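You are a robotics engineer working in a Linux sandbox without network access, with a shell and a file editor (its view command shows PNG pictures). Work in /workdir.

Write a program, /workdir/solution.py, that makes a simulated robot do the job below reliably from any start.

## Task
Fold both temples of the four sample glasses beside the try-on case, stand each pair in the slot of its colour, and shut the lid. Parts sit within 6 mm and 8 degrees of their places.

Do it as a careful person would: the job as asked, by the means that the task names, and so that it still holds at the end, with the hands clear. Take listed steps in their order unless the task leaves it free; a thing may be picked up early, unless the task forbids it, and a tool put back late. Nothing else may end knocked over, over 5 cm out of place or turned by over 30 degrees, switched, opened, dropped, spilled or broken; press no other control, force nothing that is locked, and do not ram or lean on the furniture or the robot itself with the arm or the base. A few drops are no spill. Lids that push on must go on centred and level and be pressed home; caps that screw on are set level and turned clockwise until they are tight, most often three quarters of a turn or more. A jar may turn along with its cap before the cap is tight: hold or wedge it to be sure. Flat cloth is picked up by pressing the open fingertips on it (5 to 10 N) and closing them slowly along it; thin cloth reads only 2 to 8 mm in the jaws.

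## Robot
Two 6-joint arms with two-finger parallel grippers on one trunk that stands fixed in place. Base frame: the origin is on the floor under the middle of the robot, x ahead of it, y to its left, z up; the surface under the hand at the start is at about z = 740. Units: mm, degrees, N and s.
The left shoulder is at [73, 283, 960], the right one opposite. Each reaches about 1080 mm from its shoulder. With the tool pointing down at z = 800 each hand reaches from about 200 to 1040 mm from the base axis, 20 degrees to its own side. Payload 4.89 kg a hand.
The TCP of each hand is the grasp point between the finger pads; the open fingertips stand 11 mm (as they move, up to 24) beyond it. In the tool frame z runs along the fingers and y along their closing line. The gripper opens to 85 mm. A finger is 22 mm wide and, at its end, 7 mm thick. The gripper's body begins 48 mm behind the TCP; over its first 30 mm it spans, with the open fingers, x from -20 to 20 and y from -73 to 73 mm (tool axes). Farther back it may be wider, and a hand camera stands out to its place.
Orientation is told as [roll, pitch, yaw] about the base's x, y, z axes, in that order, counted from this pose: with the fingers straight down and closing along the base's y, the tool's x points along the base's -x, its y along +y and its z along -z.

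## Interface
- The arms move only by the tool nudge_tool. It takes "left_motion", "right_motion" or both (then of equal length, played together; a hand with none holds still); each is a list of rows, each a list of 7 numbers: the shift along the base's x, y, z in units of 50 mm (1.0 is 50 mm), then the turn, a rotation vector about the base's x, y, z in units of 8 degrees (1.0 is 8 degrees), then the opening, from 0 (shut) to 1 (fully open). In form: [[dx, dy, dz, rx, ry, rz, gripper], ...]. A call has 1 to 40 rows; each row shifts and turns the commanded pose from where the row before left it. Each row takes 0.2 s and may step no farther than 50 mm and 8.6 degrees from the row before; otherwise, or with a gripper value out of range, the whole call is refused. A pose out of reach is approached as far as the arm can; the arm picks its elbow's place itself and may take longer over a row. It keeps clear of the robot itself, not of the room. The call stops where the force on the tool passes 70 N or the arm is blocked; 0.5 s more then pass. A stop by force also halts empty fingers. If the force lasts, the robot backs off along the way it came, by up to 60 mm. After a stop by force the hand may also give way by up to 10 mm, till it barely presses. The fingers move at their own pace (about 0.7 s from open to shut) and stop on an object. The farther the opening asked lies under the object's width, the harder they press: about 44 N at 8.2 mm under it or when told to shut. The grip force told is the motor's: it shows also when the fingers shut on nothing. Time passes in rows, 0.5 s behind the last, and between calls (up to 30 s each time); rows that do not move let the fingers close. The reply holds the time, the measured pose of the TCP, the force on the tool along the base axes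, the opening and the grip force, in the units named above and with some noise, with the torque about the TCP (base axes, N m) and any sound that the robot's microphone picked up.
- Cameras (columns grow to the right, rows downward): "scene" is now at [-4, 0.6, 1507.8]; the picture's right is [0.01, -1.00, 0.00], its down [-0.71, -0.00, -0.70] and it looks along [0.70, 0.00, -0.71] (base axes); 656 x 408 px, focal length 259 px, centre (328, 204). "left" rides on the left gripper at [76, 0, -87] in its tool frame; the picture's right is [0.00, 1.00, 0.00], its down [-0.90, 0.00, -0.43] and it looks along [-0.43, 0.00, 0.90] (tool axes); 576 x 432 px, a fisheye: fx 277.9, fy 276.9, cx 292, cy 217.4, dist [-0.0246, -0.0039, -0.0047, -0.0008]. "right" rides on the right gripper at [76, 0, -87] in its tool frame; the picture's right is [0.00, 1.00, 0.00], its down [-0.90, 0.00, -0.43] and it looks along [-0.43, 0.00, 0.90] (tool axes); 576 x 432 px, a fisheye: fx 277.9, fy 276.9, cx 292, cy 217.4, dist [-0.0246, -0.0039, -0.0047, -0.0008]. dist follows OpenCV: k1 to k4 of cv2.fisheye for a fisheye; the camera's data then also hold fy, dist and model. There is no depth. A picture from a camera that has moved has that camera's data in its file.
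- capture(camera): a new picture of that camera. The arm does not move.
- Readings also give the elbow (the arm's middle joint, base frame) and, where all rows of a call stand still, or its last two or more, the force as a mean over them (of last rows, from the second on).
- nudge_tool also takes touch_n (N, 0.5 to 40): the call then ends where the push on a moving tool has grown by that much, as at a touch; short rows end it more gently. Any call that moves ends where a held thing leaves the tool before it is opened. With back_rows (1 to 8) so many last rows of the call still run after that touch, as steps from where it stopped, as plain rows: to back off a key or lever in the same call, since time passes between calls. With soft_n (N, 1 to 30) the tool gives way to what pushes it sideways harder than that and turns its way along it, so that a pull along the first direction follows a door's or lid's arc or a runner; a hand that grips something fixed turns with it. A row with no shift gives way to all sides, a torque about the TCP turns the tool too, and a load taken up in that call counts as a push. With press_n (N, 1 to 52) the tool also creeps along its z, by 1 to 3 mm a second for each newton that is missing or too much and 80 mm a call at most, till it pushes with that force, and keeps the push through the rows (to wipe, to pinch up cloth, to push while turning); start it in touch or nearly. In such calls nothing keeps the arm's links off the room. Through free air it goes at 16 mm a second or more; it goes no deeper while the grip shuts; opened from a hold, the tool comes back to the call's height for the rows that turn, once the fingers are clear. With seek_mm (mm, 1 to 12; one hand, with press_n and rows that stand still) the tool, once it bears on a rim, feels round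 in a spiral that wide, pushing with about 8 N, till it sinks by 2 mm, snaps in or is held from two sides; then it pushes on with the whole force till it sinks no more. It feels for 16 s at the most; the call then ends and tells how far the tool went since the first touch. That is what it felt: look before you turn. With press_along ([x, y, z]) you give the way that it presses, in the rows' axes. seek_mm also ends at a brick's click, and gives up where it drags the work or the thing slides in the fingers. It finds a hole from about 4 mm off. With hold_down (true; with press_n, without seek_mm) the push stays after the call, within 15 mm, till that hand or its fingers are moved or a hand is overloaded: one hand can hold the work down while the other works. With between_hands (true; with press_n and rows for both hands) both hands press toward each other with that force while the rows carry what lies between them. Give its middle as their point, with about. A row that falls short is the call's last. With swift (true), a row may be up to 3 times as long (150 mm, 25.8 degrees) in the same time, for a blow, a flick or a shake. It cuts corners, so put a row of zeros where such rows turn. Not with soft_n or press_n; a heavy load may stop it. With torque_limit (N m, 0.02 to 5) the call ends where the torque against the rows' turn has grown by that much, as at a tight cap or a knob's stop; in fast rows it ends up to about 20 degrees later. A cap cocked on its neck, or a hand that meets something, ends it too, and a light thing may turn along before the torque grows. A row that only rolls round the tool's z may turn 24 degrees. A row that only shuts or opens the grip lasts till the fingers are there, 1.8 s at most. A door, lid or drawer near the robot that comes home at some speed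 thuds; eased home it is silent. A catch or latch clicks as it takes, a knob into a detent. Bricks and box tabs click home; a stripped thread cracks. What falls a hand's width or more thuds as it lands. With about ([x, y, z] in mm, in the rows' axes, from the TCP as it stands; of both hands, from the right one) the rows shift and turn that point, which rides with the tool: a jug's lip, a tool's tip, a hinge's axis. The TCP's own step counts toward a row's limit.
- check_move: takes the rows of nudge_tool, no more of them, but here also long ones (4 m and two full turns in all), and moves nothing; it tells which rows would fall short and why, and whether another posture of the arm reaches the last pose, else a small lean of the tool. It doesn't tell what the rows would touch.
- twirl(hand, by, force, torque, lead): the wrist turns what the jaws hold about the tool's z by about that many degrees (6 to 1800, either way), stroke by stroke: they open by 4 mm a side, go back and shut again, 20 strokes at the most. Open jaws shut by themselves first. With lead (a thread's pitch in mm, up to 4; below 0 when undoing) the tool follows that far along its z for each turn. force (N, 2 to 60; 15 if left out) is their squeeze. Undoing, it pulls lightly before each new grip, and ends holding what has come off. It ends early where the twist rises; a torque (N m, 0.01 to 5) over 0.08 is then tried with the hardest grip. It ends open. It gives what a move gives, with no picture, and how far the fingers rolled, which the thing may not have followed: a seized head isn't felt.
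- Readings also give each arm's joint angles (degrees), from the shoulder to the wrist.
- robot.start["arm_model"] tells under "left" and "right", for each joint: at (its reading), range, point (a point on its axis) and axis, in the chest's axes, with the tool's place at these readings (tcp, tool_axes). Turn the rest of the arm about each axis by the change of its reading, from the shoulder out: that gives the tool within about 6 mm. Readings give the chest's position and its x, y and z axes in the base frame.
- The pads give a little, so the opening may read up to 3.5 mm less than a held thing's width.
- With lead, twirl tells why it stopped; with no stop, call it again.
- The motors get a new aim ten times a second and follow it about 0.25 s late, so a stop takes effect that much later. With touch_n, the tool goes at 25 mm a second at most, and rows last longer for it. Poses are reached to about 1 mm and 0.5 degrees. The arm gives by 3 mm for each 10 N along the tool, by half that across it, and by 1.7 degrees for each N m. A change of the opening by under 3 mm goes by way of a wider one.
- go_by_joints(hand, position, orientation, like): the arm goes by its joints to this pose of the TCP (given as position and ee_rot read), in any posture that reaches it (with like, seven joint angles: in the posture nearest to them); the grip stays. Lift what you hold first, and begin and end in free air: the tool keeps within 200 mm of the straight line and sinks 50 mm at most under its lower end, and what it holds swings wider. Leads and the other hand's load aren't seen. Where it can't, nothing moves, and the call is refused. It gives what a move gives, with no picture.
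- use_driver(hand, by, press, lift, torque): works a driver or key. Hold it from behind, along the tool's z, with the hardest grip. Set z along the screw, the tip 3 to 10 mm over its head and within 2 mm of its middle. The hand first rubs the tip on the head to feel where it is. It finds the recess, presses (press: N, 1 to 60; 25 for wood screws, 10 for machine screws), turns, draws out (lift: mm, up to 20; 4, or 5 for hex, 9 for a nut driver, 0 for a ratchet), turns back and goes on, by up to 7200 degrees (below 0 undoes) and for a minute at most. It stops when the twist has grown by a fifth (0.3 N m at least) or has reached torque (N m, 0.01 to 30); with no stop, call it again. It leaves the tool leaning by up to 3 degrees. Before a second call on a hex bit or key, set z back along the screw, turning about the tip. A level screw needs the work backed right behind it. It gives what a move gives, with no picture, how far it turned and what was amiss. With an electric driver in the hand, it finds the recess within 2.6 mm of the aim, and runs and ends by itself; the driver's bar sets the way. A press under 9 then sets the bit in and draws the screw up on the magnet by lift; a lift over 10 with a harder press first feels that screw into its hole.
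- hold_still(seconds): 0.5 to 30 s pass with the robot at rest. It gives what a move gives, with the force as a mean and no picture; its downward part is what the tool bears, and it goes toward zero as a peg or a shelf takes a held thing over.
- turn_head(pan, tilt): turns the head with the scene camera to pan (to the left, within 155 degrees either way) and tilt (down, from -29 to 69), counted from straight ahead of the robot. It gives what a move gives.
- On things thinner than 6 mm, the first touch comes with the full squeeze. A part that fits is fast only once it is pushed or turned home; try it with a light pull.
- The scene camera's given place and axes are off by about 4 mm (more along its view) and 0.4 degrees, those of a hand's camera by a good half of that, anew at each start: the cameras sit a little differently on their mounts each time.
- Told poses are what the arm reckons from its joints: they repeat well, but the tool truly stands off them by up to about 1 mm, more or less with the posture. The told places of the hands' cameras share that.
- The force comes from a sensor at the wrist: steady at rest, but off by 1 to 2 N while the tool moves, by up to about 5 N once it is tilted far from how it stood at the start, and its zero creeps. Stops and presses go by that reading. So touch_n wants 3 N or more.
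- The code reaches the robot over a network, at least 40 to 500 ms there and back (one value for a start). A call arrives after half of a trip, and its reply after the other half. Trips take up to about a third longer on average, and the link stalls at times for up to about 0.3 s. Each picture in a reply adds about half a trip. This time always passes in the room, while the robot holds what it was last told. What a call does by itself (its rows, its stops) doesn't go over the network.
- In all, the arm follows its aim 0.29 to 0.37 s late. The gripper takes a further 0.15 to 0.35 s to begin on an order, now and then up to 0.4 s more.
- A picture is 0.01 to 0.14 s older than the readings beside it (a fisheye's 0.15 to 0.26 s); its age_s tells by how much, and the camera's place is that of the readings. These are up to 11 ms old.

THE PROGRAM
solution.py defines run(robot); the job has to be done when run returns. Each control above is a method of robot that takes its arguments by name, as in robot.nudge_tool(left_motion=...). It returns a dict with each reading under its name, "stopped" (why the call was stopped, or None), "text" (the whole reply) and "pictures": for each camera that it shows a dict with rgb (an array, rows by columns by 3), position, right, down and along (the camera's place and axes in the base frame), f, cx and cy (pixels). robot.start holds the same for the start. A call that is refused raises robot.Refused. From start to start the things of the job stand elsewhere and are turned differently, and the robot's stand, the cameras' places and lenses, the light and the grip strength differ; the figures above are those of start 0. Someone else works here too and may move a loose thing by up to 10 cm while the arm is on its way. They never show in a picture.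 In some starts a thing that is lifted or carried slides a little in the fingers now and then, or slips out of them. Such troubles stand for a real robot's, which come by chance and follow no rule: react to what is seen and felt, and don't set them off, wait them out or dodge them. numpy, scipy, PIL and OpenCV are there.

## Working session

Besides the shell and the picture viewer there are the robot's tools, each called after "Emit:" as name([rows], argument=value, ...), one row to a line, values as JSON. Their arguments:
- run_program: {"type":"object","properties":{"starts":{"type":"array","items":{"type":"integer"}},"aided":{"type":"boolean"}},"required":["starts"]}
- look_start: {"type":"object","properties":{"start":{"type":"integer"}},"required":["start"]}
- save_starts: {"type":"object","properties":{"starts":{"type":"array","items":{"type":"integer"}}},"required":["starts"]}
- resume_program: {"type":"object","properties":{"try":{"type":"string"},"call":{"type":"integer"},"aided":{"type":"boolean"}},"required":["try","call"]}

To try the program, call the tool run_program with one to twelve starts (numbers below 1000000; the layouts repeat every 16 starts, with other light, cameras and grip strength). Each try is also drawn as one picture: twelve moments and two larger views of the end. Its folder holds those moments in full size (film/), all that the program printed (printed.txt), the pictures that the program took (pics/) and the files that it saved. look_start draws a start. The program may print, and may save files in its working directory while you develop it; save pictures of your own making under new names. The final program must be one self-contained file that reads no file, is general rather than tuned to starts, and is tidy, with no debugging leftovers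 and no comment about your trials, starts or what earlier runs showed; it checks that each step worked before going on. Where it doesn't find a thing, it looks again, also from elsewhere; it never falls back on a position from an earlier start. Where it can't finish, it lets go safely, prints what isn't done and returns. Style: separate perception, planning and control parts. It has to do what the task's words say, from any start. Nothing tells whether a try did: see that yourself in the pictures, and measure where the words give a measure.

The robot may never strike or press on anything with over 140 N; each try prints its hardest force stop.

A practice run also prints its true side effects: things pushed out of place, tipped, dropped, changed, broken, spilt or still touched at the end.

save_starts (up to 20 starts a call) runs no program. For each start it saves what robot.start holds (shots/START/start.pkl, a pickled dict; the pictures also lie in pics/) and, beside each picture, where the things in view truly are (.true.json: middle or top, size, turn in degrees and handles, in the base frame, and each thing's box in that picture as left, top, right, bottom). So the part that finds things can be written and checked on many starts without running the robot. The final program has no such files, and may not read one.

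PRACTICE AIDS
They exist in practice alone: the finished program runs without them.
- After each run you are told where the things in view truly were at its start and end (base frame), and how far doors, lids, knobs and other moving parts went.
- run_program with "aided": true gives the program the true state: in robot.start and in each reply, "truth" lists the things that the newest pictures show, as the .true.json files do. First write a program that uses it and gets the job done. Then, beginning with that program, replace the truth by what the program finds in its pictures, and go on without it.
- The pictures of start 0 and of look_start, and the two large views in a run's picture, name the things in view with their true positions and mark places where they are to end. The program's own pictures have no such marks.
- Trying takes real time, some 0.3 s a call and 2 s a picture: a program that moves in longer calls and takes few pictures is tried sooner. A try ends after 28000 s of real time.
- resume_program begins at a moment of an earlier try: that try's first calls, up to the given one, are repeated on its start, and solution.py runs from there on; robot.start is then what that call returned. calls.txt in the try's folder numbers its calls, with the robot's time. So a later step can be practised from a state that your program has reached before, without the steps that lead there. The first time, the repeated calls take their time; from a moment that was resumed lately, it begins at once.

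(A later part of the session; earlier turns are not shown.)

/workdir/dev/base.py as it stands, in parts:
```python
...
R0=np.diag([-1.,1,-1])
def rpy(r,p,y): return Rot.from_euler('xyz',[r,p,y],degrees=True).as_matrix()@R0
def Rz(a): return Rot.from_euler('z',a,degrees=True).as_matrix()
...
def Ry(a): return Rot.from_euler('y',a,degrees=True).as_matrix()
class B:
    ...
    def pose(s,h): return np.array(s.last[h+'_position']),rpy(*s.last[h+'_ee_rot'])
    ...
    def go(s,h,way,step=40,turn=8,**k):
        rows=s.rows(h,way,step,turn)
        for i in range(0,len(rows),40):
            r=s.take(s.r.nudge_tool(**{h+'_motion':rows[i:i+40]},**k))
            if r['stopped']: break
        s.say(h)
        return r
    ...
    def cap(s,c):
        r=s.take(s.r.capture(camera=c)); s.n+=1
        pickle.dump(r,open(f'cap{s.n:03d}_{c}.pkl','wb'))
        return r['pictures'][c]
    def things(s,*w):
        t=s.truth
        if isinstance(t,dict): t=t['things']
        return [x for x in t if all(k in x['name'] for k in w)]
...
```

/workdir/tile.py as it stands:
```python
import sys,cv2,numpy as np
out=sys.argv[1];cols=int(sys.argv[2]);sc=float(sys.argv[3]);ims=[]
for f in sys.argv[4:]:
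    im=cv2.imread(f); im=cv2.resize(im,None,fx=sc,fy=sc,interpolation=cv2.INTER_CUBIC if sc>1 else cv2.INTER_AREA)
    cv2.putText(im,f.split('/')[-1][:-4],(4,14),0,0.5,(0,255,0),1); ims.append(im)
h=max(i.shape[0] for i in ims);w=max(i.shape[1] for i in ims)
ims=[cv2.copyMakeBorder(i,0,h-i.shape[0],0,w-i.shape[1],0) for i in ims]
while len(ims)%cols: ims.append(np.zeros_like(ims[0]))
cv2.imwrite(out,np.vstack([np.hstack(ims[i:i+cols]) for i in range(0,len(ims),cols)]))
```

View /workdir/pics/a.png

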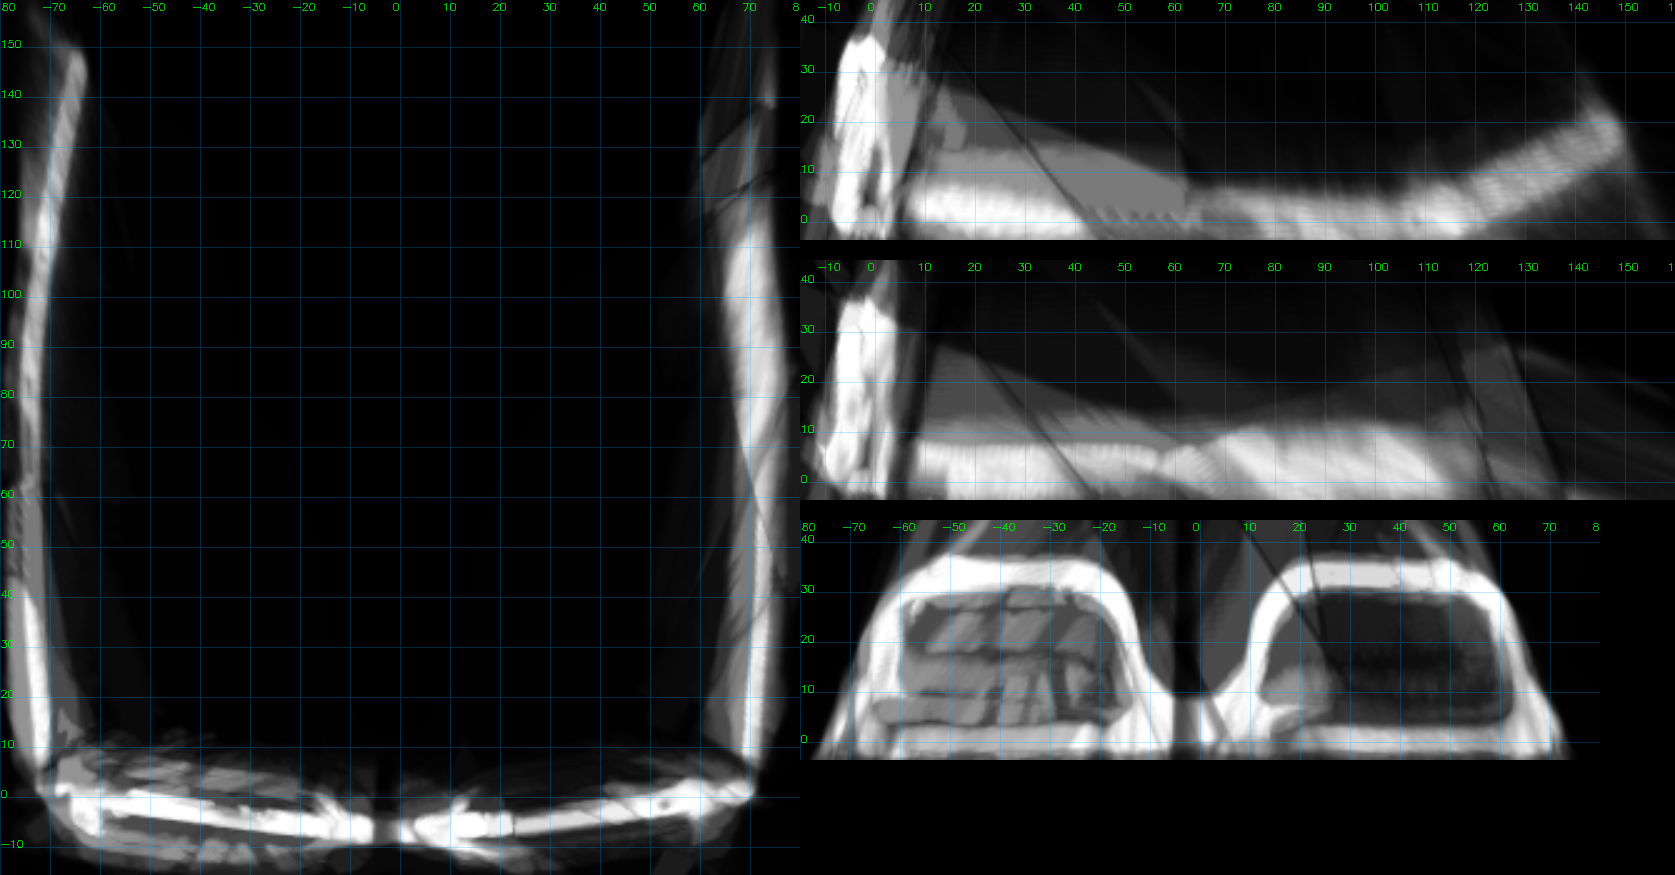

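View /workdir/runs/004_start1/film.png

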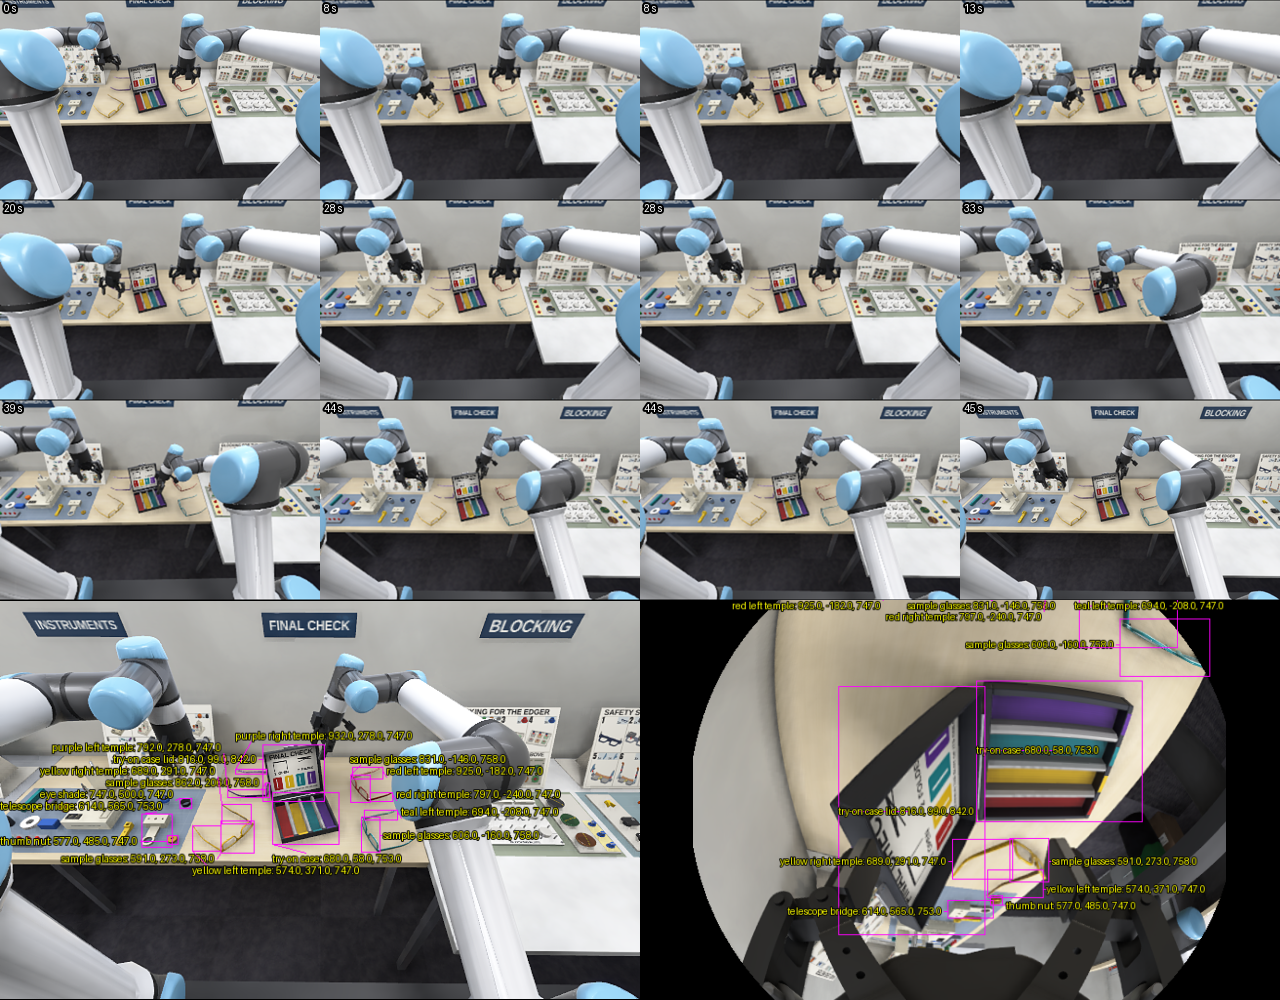

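```bash
cd /workdir && cat dev/base.py > solution.py; cat >> solution.py <<'E'
def hand(tip,heading,tilt,ext=24):
    R=Rz(heading)@Ry(-tilt)@R0
    return np.array(tip)-R[:,2]*ext,R
def tr(b,w):
    for t in b.things(w): print('   ',t['name'],t['centre'],t.get('now'),t.get('yaw'),t.get('tilt'),t.get('size'))
def run(robot):
    b=B(robot)
    o=np.array([591,273,740.]); yaw=-34.7; G=Rz(yaw)
    grip=np.array([-32,-3.5,21])
    p,R=hand(o+G@grip,yaw-7,22)
    b.go('left',[(p+[0,0,70],R,30)]); b.cap('left')
    b.go('left',[(p+[0,0,70],R,30)])
    b.go('left',[(p,R,30)],step=15); b.cap('left')
    b.go('left',[(p,R,0),(p,R,0)]); b.cap('left'); tr(b,'glasses')
    b.go('left',[(p+[0,0,20],R,0)],step=10); b.cap('left'); tr(b,'glasses')
    o=np.array([600,280,760.]); yaw=-105; G=Rz(yaw)
    p,R=hand(o+G@grip,yaw-7,22)
    b.go('left',[(p,R,0)],step=20,turn=6); b.cap('left'); tr(b,'glasses')
    head=yaw+180+20+360*0; tilt=30
    def tip(side,th,r=80,z=-12):
        t=np.radians(th); d=np.array([-side*np.sin(t),np.cos(t),0]); n=np.array([side*np.cos(t),np.sin(t),0])
        h=Rz(head-yaw)[:,0]; k=Rz(head-yaw)[:,1]
        off=6.5+abs(n@h)*11/np.cos(np.radians(tilt))+abs(n@k)*7.5
        c=np.array([side*67,6.5,4])+d*r+n*off
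        c=c+h*np.tan(np.radians(tilt))*(4-z); c[2]=z+5.5
        c=c-h*np.tan(np.radians(tilt))*5.5
        return o+G@c
    q,Q=hand(tip(1,-10),head,tilt)
    b.go('right',[([540,50,950],Rz(head/2)@R0,0),(q+[-40,-60,100],Q,0)]); b.cap('right'); b.cap('scene')
    for side in (1,-1):
        q,Q=hand(tip(side,-10),head,tilt)
        b.go('right',[(q+[0,0,35],Q,0),(q,Q,0)],step=15); b.cap('right')
        for a0,a1 in [(-5,30),(35,55),(60,70),(75,75),(80,80)]:
            b.go('right',[(*hand(tip(side,a),head,tilt),0) for a in range(a0,a1+1,5)],step=15); b.cap('right'); tr(b,'yellow')
        q,Q=hand(tip(side,55),head,tilt)
        b.go('right',[(q,Q,0),(q+[0,0,35],Q,0)],step=15); b.cap('right'); b.cap('left'); tr(b,'yellow'); tr(b,'glasses')
    b.cap('scene')
E
```

```text
(no output)
```

Emit:
run_program(starts=[1], aided=true)

```text
start 1: the program ran to its end; ended at 50 s after 45 calls; force stops 0; side effects: tc yellow is still touched; picture: runs/005_start1/film.png
truly, at the start (base frame, mm): try-on case middle [680.0, 58.0, 753.0], turned -73.0 degrees; sample glasses middle [831.0, -146.0, 758.0], turned -155.0 degrees; sample glasses middle [591.0, 273.0, 758.0], turned -35.0 degrees; sample glasses middle [606.0, -160.0, 758.0], turned -163.0 degrees; sample glasses middle [862.0, 206.0, 758.0], turned 0.0 degrees; yellow right temple middle [689.0, 291.0, 747.0], turned to -0.0 degrees (shut 0.0, open 89.0); purple left temple middle [792.0, 278.0, 747.0], turned to 0.0 degrees (shut 0.0, open 89.0); try-on case lid middle [816.0, 99.0, 842.0], turned to 112.0 degrees (shut 0.0, open 112.0); yellow left temple middle [574.0, 371.0, 747.0], turned to -0.0 degrees (shut 0.0, open 89.0); teal right temple middle [561.0, -250.0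, 747.0], turned to 0.0 degrees (shut 0.0, open 89.0); purple right temple middle [932.0, 278.0, 747.0], turned to 0.0 degrees (shut 0.0, open 89.0); eye shade middle [747.0, 500.0, 747.0], turned -90.0 degrees; teal left temple middle [694.0, -208.0, 747.0], turned to 0.0 degrees (shut 0.0, open 89.0); thumb nut middle [577.0, 485.0, 747.0], turned -90.0 degrees; eyepiece middle [752.0, 575.0, 756.0], turned -90.0 degrees; telescope bridge middle [614.0, 565.0, 753.0], turned -90.0 degrees
truly, at the end (base frame, mm): try-on case middle [680.0, 57.0, 753.0], turned -73.0 degrees; sample glasses middle [831.0, -146.0, 758.0], turned -155.0 degrees; sample glasses middle [597.0, 279.0, 778.0], turned -108.0 degrees; sample glasses middle [862.0, 206.0, 758.0], turned 0.0 degrees; yellow left temple middle [617.0, 276.0, 765.0], turned to 80.4 degrees (shut 0.0, open 89.0); yellow right temple middle [607.0, 274.0, 766.0], turned to 88.3 degrees (shut 0.0, open 89.0); purple left temple middle [792.0, 278.0, 747.0], turned to 0.0 degrees (shut 0.0, open 89.0); thumb nut middle [577.0, 485.0, 747.0], turned -90.0 degrees; try-on case lid middle [816.0, 99.0, 842.0], turned to 112.0 degrees (shut 0.0, open 112.0); eye shade middle [747.0, 500.0, 747.0], turned -90.0 degrees; telescope bridge middle [614.0, 565.0, 753.0], turned -90.0 degrees; purple right temple middle [932.0, 278.0, 747.0], turned to 0.0 degrees (shut 0.0, open 89.0); eyepiece middle [752.0, 575.0, 756.0], turned -90.0 degrees; marker arm middle [599.0, 655.0, 750.0], turned -90.0 degrees; leaflet middle [951.0, 620.0, 873.0], turned -90.0 degrees
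truly, parts that move: yellow right temple turns from 0 (shut) to 89 (open) degrees: -0 at the start, -0 to 88.3 on the way, 88.3 at the end; purple left temple turns from 0 (shut) to 89 (open) degrees: 0 at the start, 0 to 0 on the way, 0 at the end; try-on case lid turns from 0 (shut) to 112 (open) degrees: 112 at the start, 112 to 112 on the way, 112 at the end; yellow left temple turns from 0 (shut) to 89 (open) degrees: -0 at the start, -0 to 80.4 on the way, 80.4 at the end; teal right temple turns from 0 (shut) to 89 (open) degrees: 0 at the start, 0 to 0 on the way, 0 at the end; purple right temple turns from 0 (shut) to 89 (open) degrees: 0 at the start, 0 to 0 on the way, 0 at the end; teal left temple turns from 0 (shut) to 89 (open) degrees: 0 at the start, 0 to 0 on the way, 0 at the end
None None
    sample glasses [831.0, -146.0, 758.0] None -155.0 0 [142.0, 16.0, 37.0]
    sample glasses [598.0, 280.0, 779.0] None -106.0 1 [142.0, 16.0, 37.0]
    sample glasses [606.0, -160.0, 758.0] None -163.0 0 [142.0, 16.0, 37.0]
    sample glasses [862.0, 206.0, 758.0] None 0.0 0 [142.0, 16.0, 37.0]
right 37.0 [706.3, 348.1, 773.2] [0.3, -30.8, 95.2] F [2.6, -4.7, -0.5] T [0.26, 0.2, 0.37] o 0.0 17.2 J [36.0, 88.1, 0.0, 5.0, 109.8, 63.7, -55.4] None []
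right 39.8 [694.3, 297.0, 775.2] [-0.1, -29.2, 94.4] F [0.2, -0.2, 0.0] T [0.01, 0.05, 0.0] o 0.0 17.6 J [34.2, 71.8, 0.0, 38.1, 125.6, 65.0, -56.6] None []
    yellow left temple [671.0, 298.0, 764.0] 27.6 None None None
    yellow right temple [616.0, 270.0, 765.0] 80.0 None None None
right 42.1 [670.3, 267.7, 773.3] [-0.7, -30.3, 95.2] F [7.3, 3.2, -2.7] T [0.07, -0.1, -0.03] o 0.0 17.7 J [33.2, 65.1, 0.0, 53.0, 134.1, 63.9, -58.0] None []
    yellow left temple [649.0, 279.0, 763.0] 46.5 None None None
    yellow right temple [608.0, 269.0, 765.0] 81.5 None None None
right 43.9 [642.1, 258.3, 774.8] [0.7, -30.0, 95.0] F [0.6, 0.1, -0.2] T [0.0, 0.09, 0.03] o 0.0 17.6 J [33.7, 61.5, 0.0, 59.8, 136.1, 63.7, -58.0] None []
    yellow left temple [625.0, 276.0, 764.0] 73.0 None None None
    yellow right temple [607.0, 273.0, 765.0] 87.4 None None None
right 45.3 [640.2, 257.5, 774.4] [0.1, -29.9, 94.8] F [0.2, 0.8, -0.5] T [-0.06, 0.03, 0.01] o 0.0 17.6 J [33.8, 61.1, 0.0, 60.9, 137.4, 64.1, -57.4] None []
    yellow left temple [623.0, 276.0, 765.0] 74.7 None None None
    yellow right temple [607.0, 274.0, 765.0] 87.6 None None None
right 46.8 [632.6, 255.8, 774.4] [0.1, -29.9, 94.8] F [0.6, 0.5, -0.3] T [-0.04, 0.08, 0.03] o 0.0 17.9 J [34.0, 60.3, 0.0, 62.7, 138.5, 64.2, -57.2] None []
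    yellow left temple [617.0, 276.0, 765.0] 80.4 None None None
    yellow right temple [606.0, 274.0, 765.0] 88.3 None None None
right 49.2 [667.5, 267.7, 809.5] [-0.3, -30.2, 95.1] F [-0.3, 0.9, -0.9] T [-0.06, -0.02, -0.03] o 0.0 18.2 J [33.3, 62.1, 0.0, 53.1, 130.9, 63.9, -58.0] None []
    yellow left temple [617.0, 276.0, 765.0] 80.4 None None None
    yellow right temple [606.0, 274.0, 766.0] 88.3 None None None
    sample glasses [831.0, -146.0, 758.0] None -155.0 0 [142.0, 16.0, 37.0]
    sample glasses [597.0, 279.0, 778.0] None -108.0 4 [142.0, 16.0, 37.0]
    sample glasses [606.0, -160.0, 758.0] None -163.0 0 [142.0, 16.0, 37.0]
    sample glasses [862.0, 206.0, 758.0] None 0.0 0 [142.0, 16.0, 37.0]
```

```bash
cd /workdir; grep -v "sample glasses \[8\|sample glasses \[606" runs/005_start1/printed.txt | cut -c1-220; ls runs/005_start1/pics/*.png | xargs -n1 basename | tr '\n' ' '; d=runs/005_start1/pics; python3 tile.py pics/a.png 4 0.8 $(ls $d/*left.png | tail -n +2) $(ls $d/*scene.png | tail -n +2);  python3 tile.py pics/b.png 4 0.8 $(ls $d/*right.png | tail -n +2 | head -16)
```

```text
left 2.2 [555.5, 294.5, 853.9] [0.1, -21.8, -41.8] F [-0.5, 0.4, 0.1] T [-0.06, -0.09, 0.01] o 30.3 0.0 J [-9.3, 12.3, 0.0, 132.8, 159.3, 73.3, -48.9] None []
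left 3.6 [556.7, 294.5, 852.8] [-0.3, -22.1, -41.6] F [-0.5, 0.4, 0.3] T [-0.04, -0.07, 0.01] o 29.9 0.1 J [-9.5, 12.6, 0.0, 132.6, 159.2, 72.8, -49.0] None []
left 5.7 [555.5, 294.4, 783.8] [0.4, -22.1, -41.9] F [-0.7, 0.2, 0.4] T [-0.03, -0.11, 0.04] o 29.9 0.1 J [-9.3, 23.9, 0.0, 134.9, 173.4, 73.2, -48.9] None []
left 8.1 [556.7, 294.6, 782.7] [-0.4, -22.0, -41.6] F [-0.5, 0.4, 0.2] T [-0.05, -0.06, 0.02] o 8.5 22.0 J [-9.5, 24.1, 0.0, 134.5, 172.6, 72.8, -49.0] None []
    sample glasses [590.0, 272.0, 758.0] None -36.0 1 [142.0, 16.0, 37.0]
left 9.9 [555.8, 294.4, 803.6] [0.0, -21.7, -41.7] F [-0.7, 0.1, -0.2] T [-0.02, -0.1, 0.02] o 8.5 21.8 J [-9.2, 20.4, 0.0, 134.3, 168.7, 73.3, -48.9] None []
    sample glasses [590.0, 272.0, 779.0] None -36.0 1 [142.0, 16.0, 37.0]
left 13.5 [608.1, 319.2, 803.6] [0.3, -22.2, -111.9] F [1.0, 0.7, -0.3] T [-0.05, 0.17, -0.06] o 8.5 21.2 J [-11.9, 28.0, 0.0, 108.8, 124.3, 71.4, -125.7] None []
    sample glasses [599.0, 280.0, 780.0] None -106.0 1 [142.0, 16.0, 37.0]
right 17.4 [612.7, 94.0, 874.0] [-0.1, -29.9, 95.1] F [-0.1, -0.1, -0.2] T [0.02, -0.01, -0.02] o 0.0 17.4 J [23.7, 37.5, 0.0, 88.6, 136.6, 61.8, -68.7] None []
right 20.9 [653.1, 158.0, 780.0] [-0.4, -30.3, 95.3] F [-1.9, 4.6, 7.9] T [0.05, 0.02, 0.02] o 0.0 18.3 J [26.9, 53.4, 0.0, 75.5, 141.4, 62.2, -65.2] None []
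right 23.8 [671.9, 206.5, 769.0] [0.3, -29.8, 95.0] F [0.7, 0.1, -0.1] T [-0.01, 0.09, 0.02] o 0.0 18.1 J [29.5, 60.0, 0.0, 63.6, 136.6, 63.0, -62.4] None []
    yellow right temple [651.0, 223.0, 769.0] 26.7 None None None
    yellow left temple [687.0, 327.0, 769.0] -0.0 None None None
right 26.0 [664.8, 242.2, 774.6] [0.3, -29.8, 94.4] F [-0.3, -0.6, -0.7] T [0.11, -0.03, -0.04] o 0.0 18.0 J [32.0, 62.0, 0.0, 58.7, 135.3, 63.7, -59.1] None []
    yellow right temple [640.0, 251.0, 769.0] 53.9 None None None
    yellow left temple [687.0, 327.0, 769.0] -0.0 None None None
right 27.9 [652.1, 261.8, 773.9] [-0.3, -29.8, 95.2] F [0.0, 0.4, -0.7] T [-0.02, 0.0, -0.01] o 0.0 17.6 J [33.7, 62.7, 0.0, 57.7, 135.9, 64.3, -57.9] None []
    yellow right temple [627.0, 264.0, 768.0] 70.1 None None None
    yellow left temple [686.0, 327.0, 769.0] -0.0 None None None
right 29.3 [646.9, 267.6, 774.7] [0.2, -30.3, 95.0] F [0.4, 0.4, -0.9] T [0.01, 0.05, 0.03] o 0.0 17.6 J [34.0, 62.7, 0.0, 57.6, 136.1, 63.7, -57.3] None []
    yellow right temple [622.0, 268.0, 768.0] 75.3 None None None
    yellow left temple [687.0, 327.0, 769.0] -0.0 None None None
right 30.7 [640.7, 271.6, 774.1] [-0.2, -29.9, 95.2] F [0.5, 0.0, -0.1] T [0.02, 0.07, 0.01] o 0.0 17.8 J [34.7, 62.6, 0.0, 58.0, 136.6, 64.3, -56.8] None []
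    yellow right temple [617.0, 271.0, 768.0] 80.5 None None None
    yellow left temple [686.0, 327.0, 769.0] -0.0 None None None
right 33.1 [664.3, 242.9, 809.8] [-0.1, -30.0, 95.2] F [0.4, -0.5, -1.4] T [0.15, 0.06, 0.01] o 0.0 17.8 J [32.0, 59.2, 0.0, 58.6, 132.6, 63.6, -59.7] None []
    yellow right temple [617.0, 271.0, 768.0] 80.5 None None None
    yellow left temple [687.0, 327.0, 769.0] -0.0 None None None
    sample glasses [598.0, 280.0, 779.0] None -106.0 1 [142.0, 16.0, 37.0]
right 37.0 [706.3, 348.1, 773.2] [0.3, -30.8, 95.2] F [2.6, -4.7, -0.5] T [0.26, 0.2, 0.37] o 0.0 17.2 J [36.0, 88.1, 0.0, 5.0, 109.8, 63.7, -55.4] None []
right 39.8 [694.3, 297.0, 775.2] [-0.1, -29.2, 94.4] F [0.2, -0.2, 0.0] T [0.01, 0.05, 0.0] o 0.0 17.6 J [34.2, 71.8, 0.0, 38.1, 125.6, 65.0, -56.6] None []
    yellow left temple [671.0, 298.0, 764.0] 27.6 None None None
    yellow right temple [616.0, 270.0, 765.0] 80.0 None None None
right 42.1 [670.3, 267.7, 773.3] [-0.7, -30.3, 95.2] F [7.3, 3.2, -2.7] T [0.07, -0.1, -0.03] o 0.0 17.7 J [33.2, 65.1, 0.0, 53.0, 134.1, 63.9, -58.0] None []
    yellow left temple [649.0, 279.0, 763.0] 46.5 None None None
    yellow right temple [608.0, 269.0, 765.0] 81.5 None None None
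right 43.9 [642.1, 258.3, 774.8] [0.7, -30.0, 95.0] F [0.6, 0.1, -0.2] T [0.0, 0.09, 0.03] o 0.0 17.6 J [33.7, 61.5, 0.0, 59.8, 136.1, 63.7, -58.0] None []
    yellow left temple [625.0, 276.0, 764.0] 73.0 None None None
    yellow right temple [607.0, 273.0, 765.0] 87.4 None None None
right 45.3 [640.2, 257.5, 774.4] [0.1, -29.9, 94.8] F [0.2, 0.8, -0.5] T [-0.06, 0.03, 0.01] o 0.0 17.6 J [33.8, 61.1, 0.0, 60.9, 137.4, 64.1, -57.4] None []
    yellow left temple [623.0, 276.0, 765.0] 74.7 None None None
    yellow right temple [607.0, 274.0, 765.0] 87.6 None None None
right 46.8 [632.6, 255.8, 774.4] [0.1, -29.9, 94.8] F [0.6, 0.5, -0.3] T [-0.04, 0.08, 0.03] o 0.0 17.9 J [34.0, 60.3, 0.0, 62.7, 138.5, 64.2, -57.2] None []
    yellow left temple [617.0, 276.0, 765.0] 80.4 None None None
    yellow right temple [606.0, 274.0, 765.0] 88.3 None None None
right 49.2 [667.5, 267.7, 809.5] [-0.3, -30.2, 95.1] F [-0.3, 0.9, -0.9] T [-0.06, -0.02, -0.03] o 0.0 18.2 J [33.3, 62.1, 0.0, 53.1, 130.9, 63.9, -58.0] None []
    yellow left temple [617.0, 276.0, 765.0] 80.4 None None None
    yellow right temple [606.0, 274.0, 766.0] 88.3 None None None
    sample glasses [597.0, 279.0, 778.0] None -108.0 4 [142.0, 16.0, 37.0]
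000_left.png 000_right.png 000_scene.png 002_left.png 006_left.png 008_left.png 010_left.png 013_left.png 015_right.png 016_scene.png 018_right.png 021_right.png 023_right.png 025_right.png 028_right.png 030_right.png 032_right.png 033_left.png 036_right.png 038_right.png 041_right.png 043_right.png 045_right.png 047_right.png 050_right.png 051_left.png 052_scene.png 
```

View /workdir/pics/a.png

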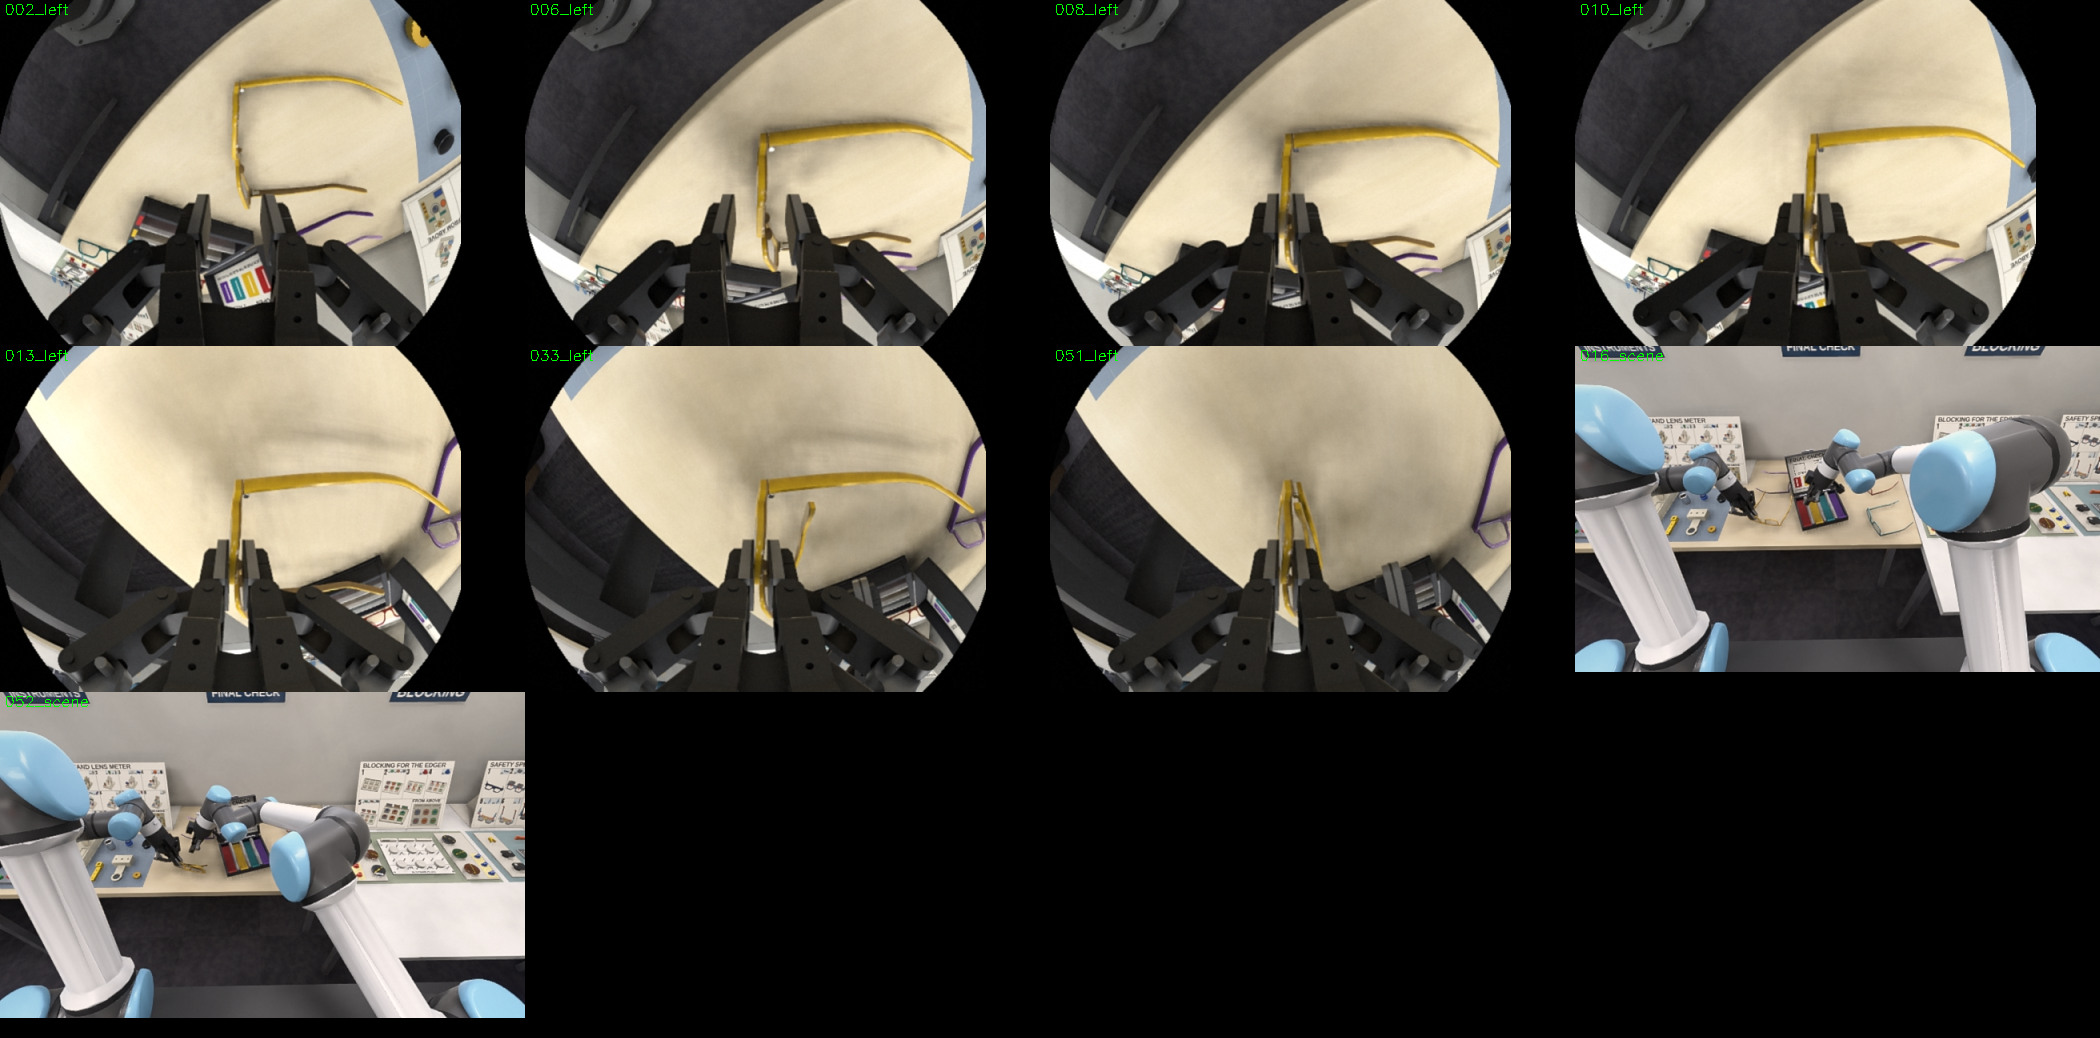

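View /workdir/pics/b.png

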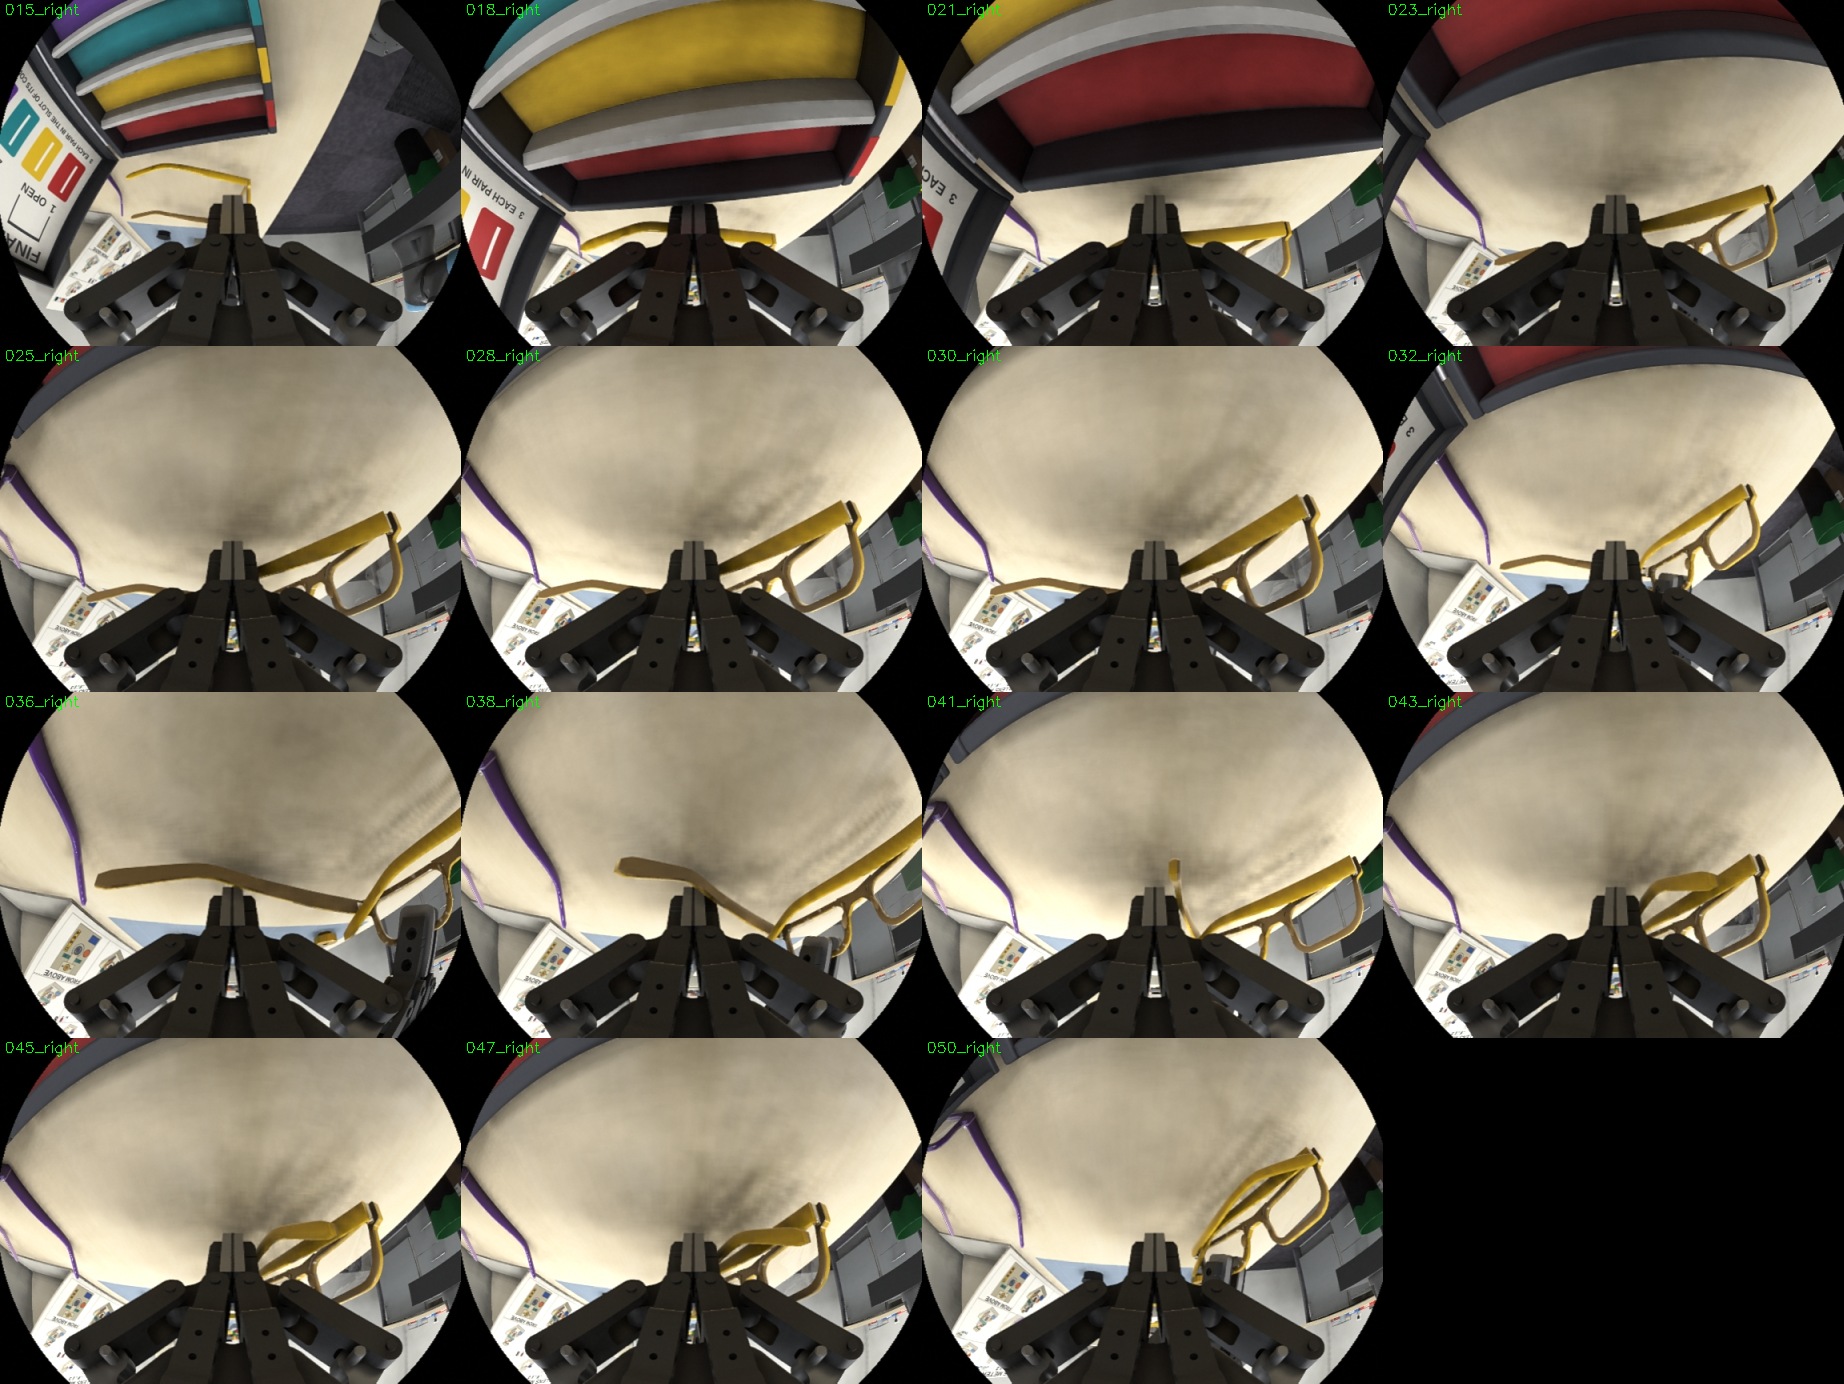

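```bash
cd /workdir && tail -8 runs/005_start1/calls.txt; cat dev/base.py > solution.py; cat >> solution.py <<'E'
def hand(tip,heading,tilt,ext=24):
    R=Rz(heading)@Ry(-tilt)@R0
    return np.array(tip)-R[:,2]*ext,R
def tr(b,w):
    for t in b.things(w): print('   ',t['name'],t['centre'],t.get('now'),t.get('yaw'),t.get('tilt'),t.get('size'))
def run(robot):
    b=B(robot); b.g['left']=0; b.g['right']=0
    grip=np.array([-32,-3.5,21])
    o=np.array([600,280,760.]); yaw=-105; G=Rz(yaw)
    head=yaw+180+20+360*0; tilt=30
    def tip(side,th,r=80,z=-12):
        t=np.radians(th); d=np.array([-side*np.sin(t),np.cos(t),0]); n=np.array([side*np.cos(t),np.sin(t),0])
        h=Rz(head-yaw)[:,0]; k=Rz(head-yaw)[:,1]
        off=6.5+abs(n@h)*11/np.cos(np.radians(tilt))+abs(n@k)*7.5
        c=np.array([side*67,6.5,4])+d*r+n*off
        c=c+h*np.tan(np.radians(tilt))*(4-z); c[2]=z+5.5
        c=c-h*np.tan(np.radians(tilt))*5.5
        return o+G@c
    b.go('right',[(*hand(tip(-1,70,60),head,tilt),0)],step=15)
    for a in (80,83,86,89):
        b.go('right',[(*hand(tip(-1,a,60),head,tilt),0)],step=15); b.cap('right'); tr(b,'yellow'); print(b.things('glasses')[1])
    q,Q=hand(tip(-1,55),head,tilt)
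    b.go('right',[(q,Q,85),(q+[0,0,35],Q,85)],step=15); b.cap('right'); tr(b,'yellow'); print(b.things('glasses')[1])
    # look at the left hand
    b.go('right',[([560,60,900],rpy(0,-30,60),85)])
    b.go('left',[([560,300,900],rpy(0,0,0),0)])
    b.go('right',[([530,130,900],rpy(0,-65,90),85)]); b.cap('right')
    b.go('left',[([560,300,900],rpy(0,0,-90),0)]); b.cap('right')
    b.go('right',[([540,-200,1000],rpy(0,0,0),0)])
    C=np.array([680,57.5,740.]); cy=17; K=Rz(cy)
    o=C+K@np.array([0,24-5,4]); yaw=cy; G=Rz(yaw)
    p,R=hand(o+G@grip,yaw-7+2,22)
    b.go('left',[(p+[0,0,60],R,0)]); b.cap('left'); tr(b,'glasses')
    b.go('left',[(p+[0,0,15],R,0),(p+[0,0,-4],R,0)],step=10,touch_n=3); b.cap('left'); tr(b,'glasses')
    p,R=b.pose('left')
    b.go('left',[(p,R,18),(p,R,18)]); b.cap('left'); tr(b,'glasses')
    b.go('left',[(p+[0,0,60],R,18)],step=20); b.cap('left'); tr(b,'glasses'); tr(b,'yellow')
    b.go('left',[(p+[0,0,150],rpy(0,10,17),85)],step=30); b.cap('left')
    def lid(a,r,off): # point at radius r, off behind the rim plane
        t=np.radians(a); return C+K@np.array([89-r*np.cos(t)+off*np.sin(t),0,26+r*np.sin(t)+off*np.cos(t)])
    b.go('left',[([640,200,1040],rpy(0,0,17),0)])
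    b.go('right',[([680,-250,900],rpy(0,-60,100),85)]); b.cap('right')
    q,Q=hand(lid(112,155,55),cy,0)
    b.go('left',[(q+[0,0,70],Q,0)]); b.go('left',[(q,Q,0)],step=15,touch_n=4); b.cap('right');tr(b,'lid')
    for a0,a1 in [(110,100),(95,85),(80,70),(65,50),(45,30),(25,10),(5,0)]:
        b.go('left',[(*hand(lid(a,155,26+11*np.sin(np.radians(a))),cy,0),0) for a in range(a0,a1-1,-5)],touch_n=10); print(b.last['text'].split('head pan')[1]); b.cap('right');tr(b,'case')
    p,R=b.pose('left')
    b.go('left',[(p+[0,0,-8],R,0)],step=2,touch_n=12); print(b.last['text'].split('head pan')[1]);b.cap('right');tr(b,'case')
    b.go('left',[(p+[0,0,100],R,0)]); b.cap('left');b.cap('scene');tr(b,'case')
E
```

```text
38 45.3 s nudge_tool
39 45.5 s capture
40 46.8 s nudge_tool
41 47.0 s capture
42 49.2 s nudge_tool
43 49.5 s capture
44 49.8 s capture
45 50.1 s capture
```

Emit:
resume_program(try="005_start1", call=42, aided=true)

```text
start 1: the program ran to its end; ended at 128 s after 53 calls; force stops 0; side effects: none; picture: runs/006_start1/film.png
truly, at the start (base frame, mm): try-on case middle [680.0, 58.0, 753.0], turned -73.0 degrees; sample glasses middle [831.0, -146.0, 758.0], turned -155.0 degrees; sample glasses middle [591.0, 273.0, 758.0], turned -35.0 degrees; sample glasses middle [606.0, -160.0, 758.0], turned -163.0 degrees; sample glasses middle [862.0, 206.0, 758.0], turned 0.0 degrees; yellow right temple middle [689.0, 291.0, 747.0], turned to -0.0 degrees (shut 0.0, open 89.0); purple left temple middle [792.0, 278.0, 747.0], turned to 0.0 degrees (shut 0.0, open 89.0); try-on case lid middle [816.0, 99.0, 842.0], turned to 112.0 degrees (shut 0.0, open 112.0); yellow left temple middle [574.0, 371.0, 747.0], turned to -0.0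 degrees (shut 0.0, open 89.0); teal right temple middle [561.0, -250.0, 747.0], turned to 0.0 degrees (shut 0.0, open 89.0); purple right temple middle [932.0, 278.0, 747.0], turned to 0.0 degrees (shut 0.0, open 89.0); eye shade middle [747.0, 500.0, 747.0], turned -90.0 degrees; teal left temple middle [694.0, -208.0, 747.0], turned to 0.0 degrees (shut 0.0, open 89.0); thumb nut middle [577.0, 485.0, 747.0], turned -90.0 degrees; eyepiece middle [752.0, 575.0, 756.0], turned -90.0 degrees; telescope bridge middle [614.0, 565.0, 753.0], turned -90.0 degrees
truly, at the end (base frame, mm): try-on case middle [680.0, 57.0, 753.0], turned -73.0 degrees; sample glasses middle [831.0, -146.0, 758.0], turned -155.0 degrees; sample glasses middle [606.0, -160.0, 758.0], turned -163.0 degrees; sample glasses middle [862.0, 206.0, 758.0], turned 0.0 degrees; try-on case lid middle [679.0, 57.0, 787.0], turned to -0.0 degrees (shut 0.0, open 112.0); teal left temple middle [694.0, -208.0, 747.0], turned to 0.0 degrees (shut 0.0, open 89.0); teal right temple middle [561.0, -250.0, 747.0], turned to 0.0 degrees (shut 0.0, open 89.0); red right temple middle [797.0, -240.0, 747.0], turned to 0.0 degrees (shut 0.0, open 89.0); job ticket middle [695.0, -412.0, 773.0], turned -90.0 degrees; edging block middle [653.0, -400.0, 756.0], turned -90.0 degrees; edging block middle [608.0, -400.0, 756.0], turned -90.0 degrees; job ticket middle [765.0, -412.0, 773.0], turned -90.0 degrees; edging block middle [563.0, -400.0, 756.0], turned -90.0 degrees; job ticket middle [800.0, -412.0, 773.0], turned -90.0 degrees; blank board middle [673.0, -443.0, 750.0], turned -90.0 degrees; tinted blank middle [663.0, -477.0, 764.0], turned -115.0 degrees
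truly, parts that move: yellow right temple turns from 0 (shut) to 89 (open) degrees: -0 at the start, -0 to 89 on the way, 89 at the end; purple left temple turns from 0 (shut) to 89 (open) degrees: 0 at the start, 0 to 0 on the way, 0 at the end; try-on case lid turns from 0 (shut) to 112 (open) degrees: 112 at the start, -0 to 112 on the way, -0 at the end; yellow left temple turns from 0 (shut) to 89 (open) degrees: -0 at the start, -0 to 85.2 on the way, 85.2 at the end; teal right temple turns from 0 (shut) to 89 (open) degrees: 0 at the start, 0 to 0 on the way, 0 at the end; purple right temple turns from 0 (shut) to 89 (open) degrees: 0 at the start, 0 to 0 on the way, 0 at the end; teal left temple turns from 0 (shut) to 89 (open) degrees: 0 at the start, 0 to 0 on the way, 0 at the end; red right temple turns from 0 (shut) to 89 (open) degrees: 0 at the start, 0 to 0 on the way, 0 at the end
lid [777.0, 87.0, 858.0] 84.5 None None None
left 110.6 [746.6, 78.4, 948.2] [-0.2, 0.1, 17.2] F [0.2, 0.1, 0.5] T [0.03, 0.02, 0.0] o 0.0 14.0 J [16.3, 40.2, 0.0, 63.7, 103.9, 89.8, 33.6] None []
, tilt: [-1.5, 48.1]
    try-on case [680.0, 57.0, 753.0] None -73.0 0 [196.0, 176.0, 26.0]
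    try-on case lid [754.0, 80.0, 858.0] 69.4 None None None
left 114.1 [695.3, 62.5, 931.2] [0.3, 0.0, 16.8] F [0.2, -0.2, 0.3] T [0.03, 0.04, -0.02] o 0.0 14.4 J [18.9, 35.7, 0.0, 73.9, 109.5, 90.3, 35.6] None []
, tilt: [-1.5, 48.1]
heard: click
    try-on case [680.0, 57.0, 753.0] None -73.0 0 [196.0, 176.0, 26.0]
    try-on case lid [679.0, 57.0, 787.0] -0.0 None None None
left 117.7 [651.6, 48.8, 894.6] [-0.2, 0.1, 16.8] F [0.0, 0.3, 0.3] T [-0.04, 0.02, 0.01] o 0.0 14.2 J [21.0, 33.7, 0.0, 83.2, 116.9, 89.8, 37.8] None []
, tilt: [-1.5, 48.1]
    try-on case [680.0, 57.0, 753.0] None -73.0 0 [196.0, 176.0, 26.0]
    try-on case lid [679.0, 57.0, 787.0] -0.0 None None None
left 121.2 [624.3, 40.2, 844.4] [0.3, 0.0, 17.3] F [0.4, 0.2, 0.6] T [-0.02, 0.06, 0.01] o 0.0 14.3 J [22.7, 35.1, 0.0, 89.3, 124.2, 90.3, 40.0] None []
, tilt: [-1.5, 48.1]
    try-on case [680.0, 57.0, 753.0] None -73.0 0 [196.0, 176.0, 26.0]
    try-on case lid [679.0, 57.0, 787.0] -0.0 None None None
left 123.7 [616.3, 38.4, 816.5] [-0.2, 0.1, 16.8] F [0.4, 0.2, 1.8] T [0.01, 0.12, 0.0] o 0.0 12.0 J [22.9, 36.5, 0.0, 91.7, 128.3, 89.8, 39.7] None []
, tilt: [-1.5, 48.1]
    try-on case [680.0, 57.0, 753.0] None -73.0 0 [196.0, 176.0, 26.0]
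    try-on case lid [679.0, 57.0, 787.0] -0.0 None None None
left 125.7 [616.3, 38.4, 816.5] [-0.2, 0.1, 16.8] F [0.7, 0.1, 1.6] T [-0.03, 0.07, -0.01] o 0.0 12.5 J [22.9, 36.5, 0.0, 91.7, 128.3, 89.8, 39.7] stopped in row 4 (left hand): the force on the tool changed by as much as was asked; the commanded pose now lies on the row's line, as far along as the tool got []
, tilt: [-1.5, 48.1]
stopped in row 4 (left hand): the force on the tool changed by as much as was asked; the commanded pose now lies on the row's line, as far along as the tool got
    try-on case [680.0, 57.0, 753.0] None -73.0 0 [196.0, 176.0, 26.0]
    try-on case lid [679.0, 57.0, 787.0] -0.0 None None None
left 127.5 [616.4, 38.6, 916.1] [-0.2, 0.1, 16.8] F [0.2, 0.1, -0.2] T [-0.01, 0.04, 0.01] o 0.0 14.9 J [22.9, 29.4, 0.0, 86.7, 116.2, 89.8, 39.7] None []
    try-on case [680.0, 57.0, 753.0] None -73.0 0 [196.0, 176.0, 26.0]
    try-on case lid [679.0, 57.0, 787.0] -0.0 None None None
```

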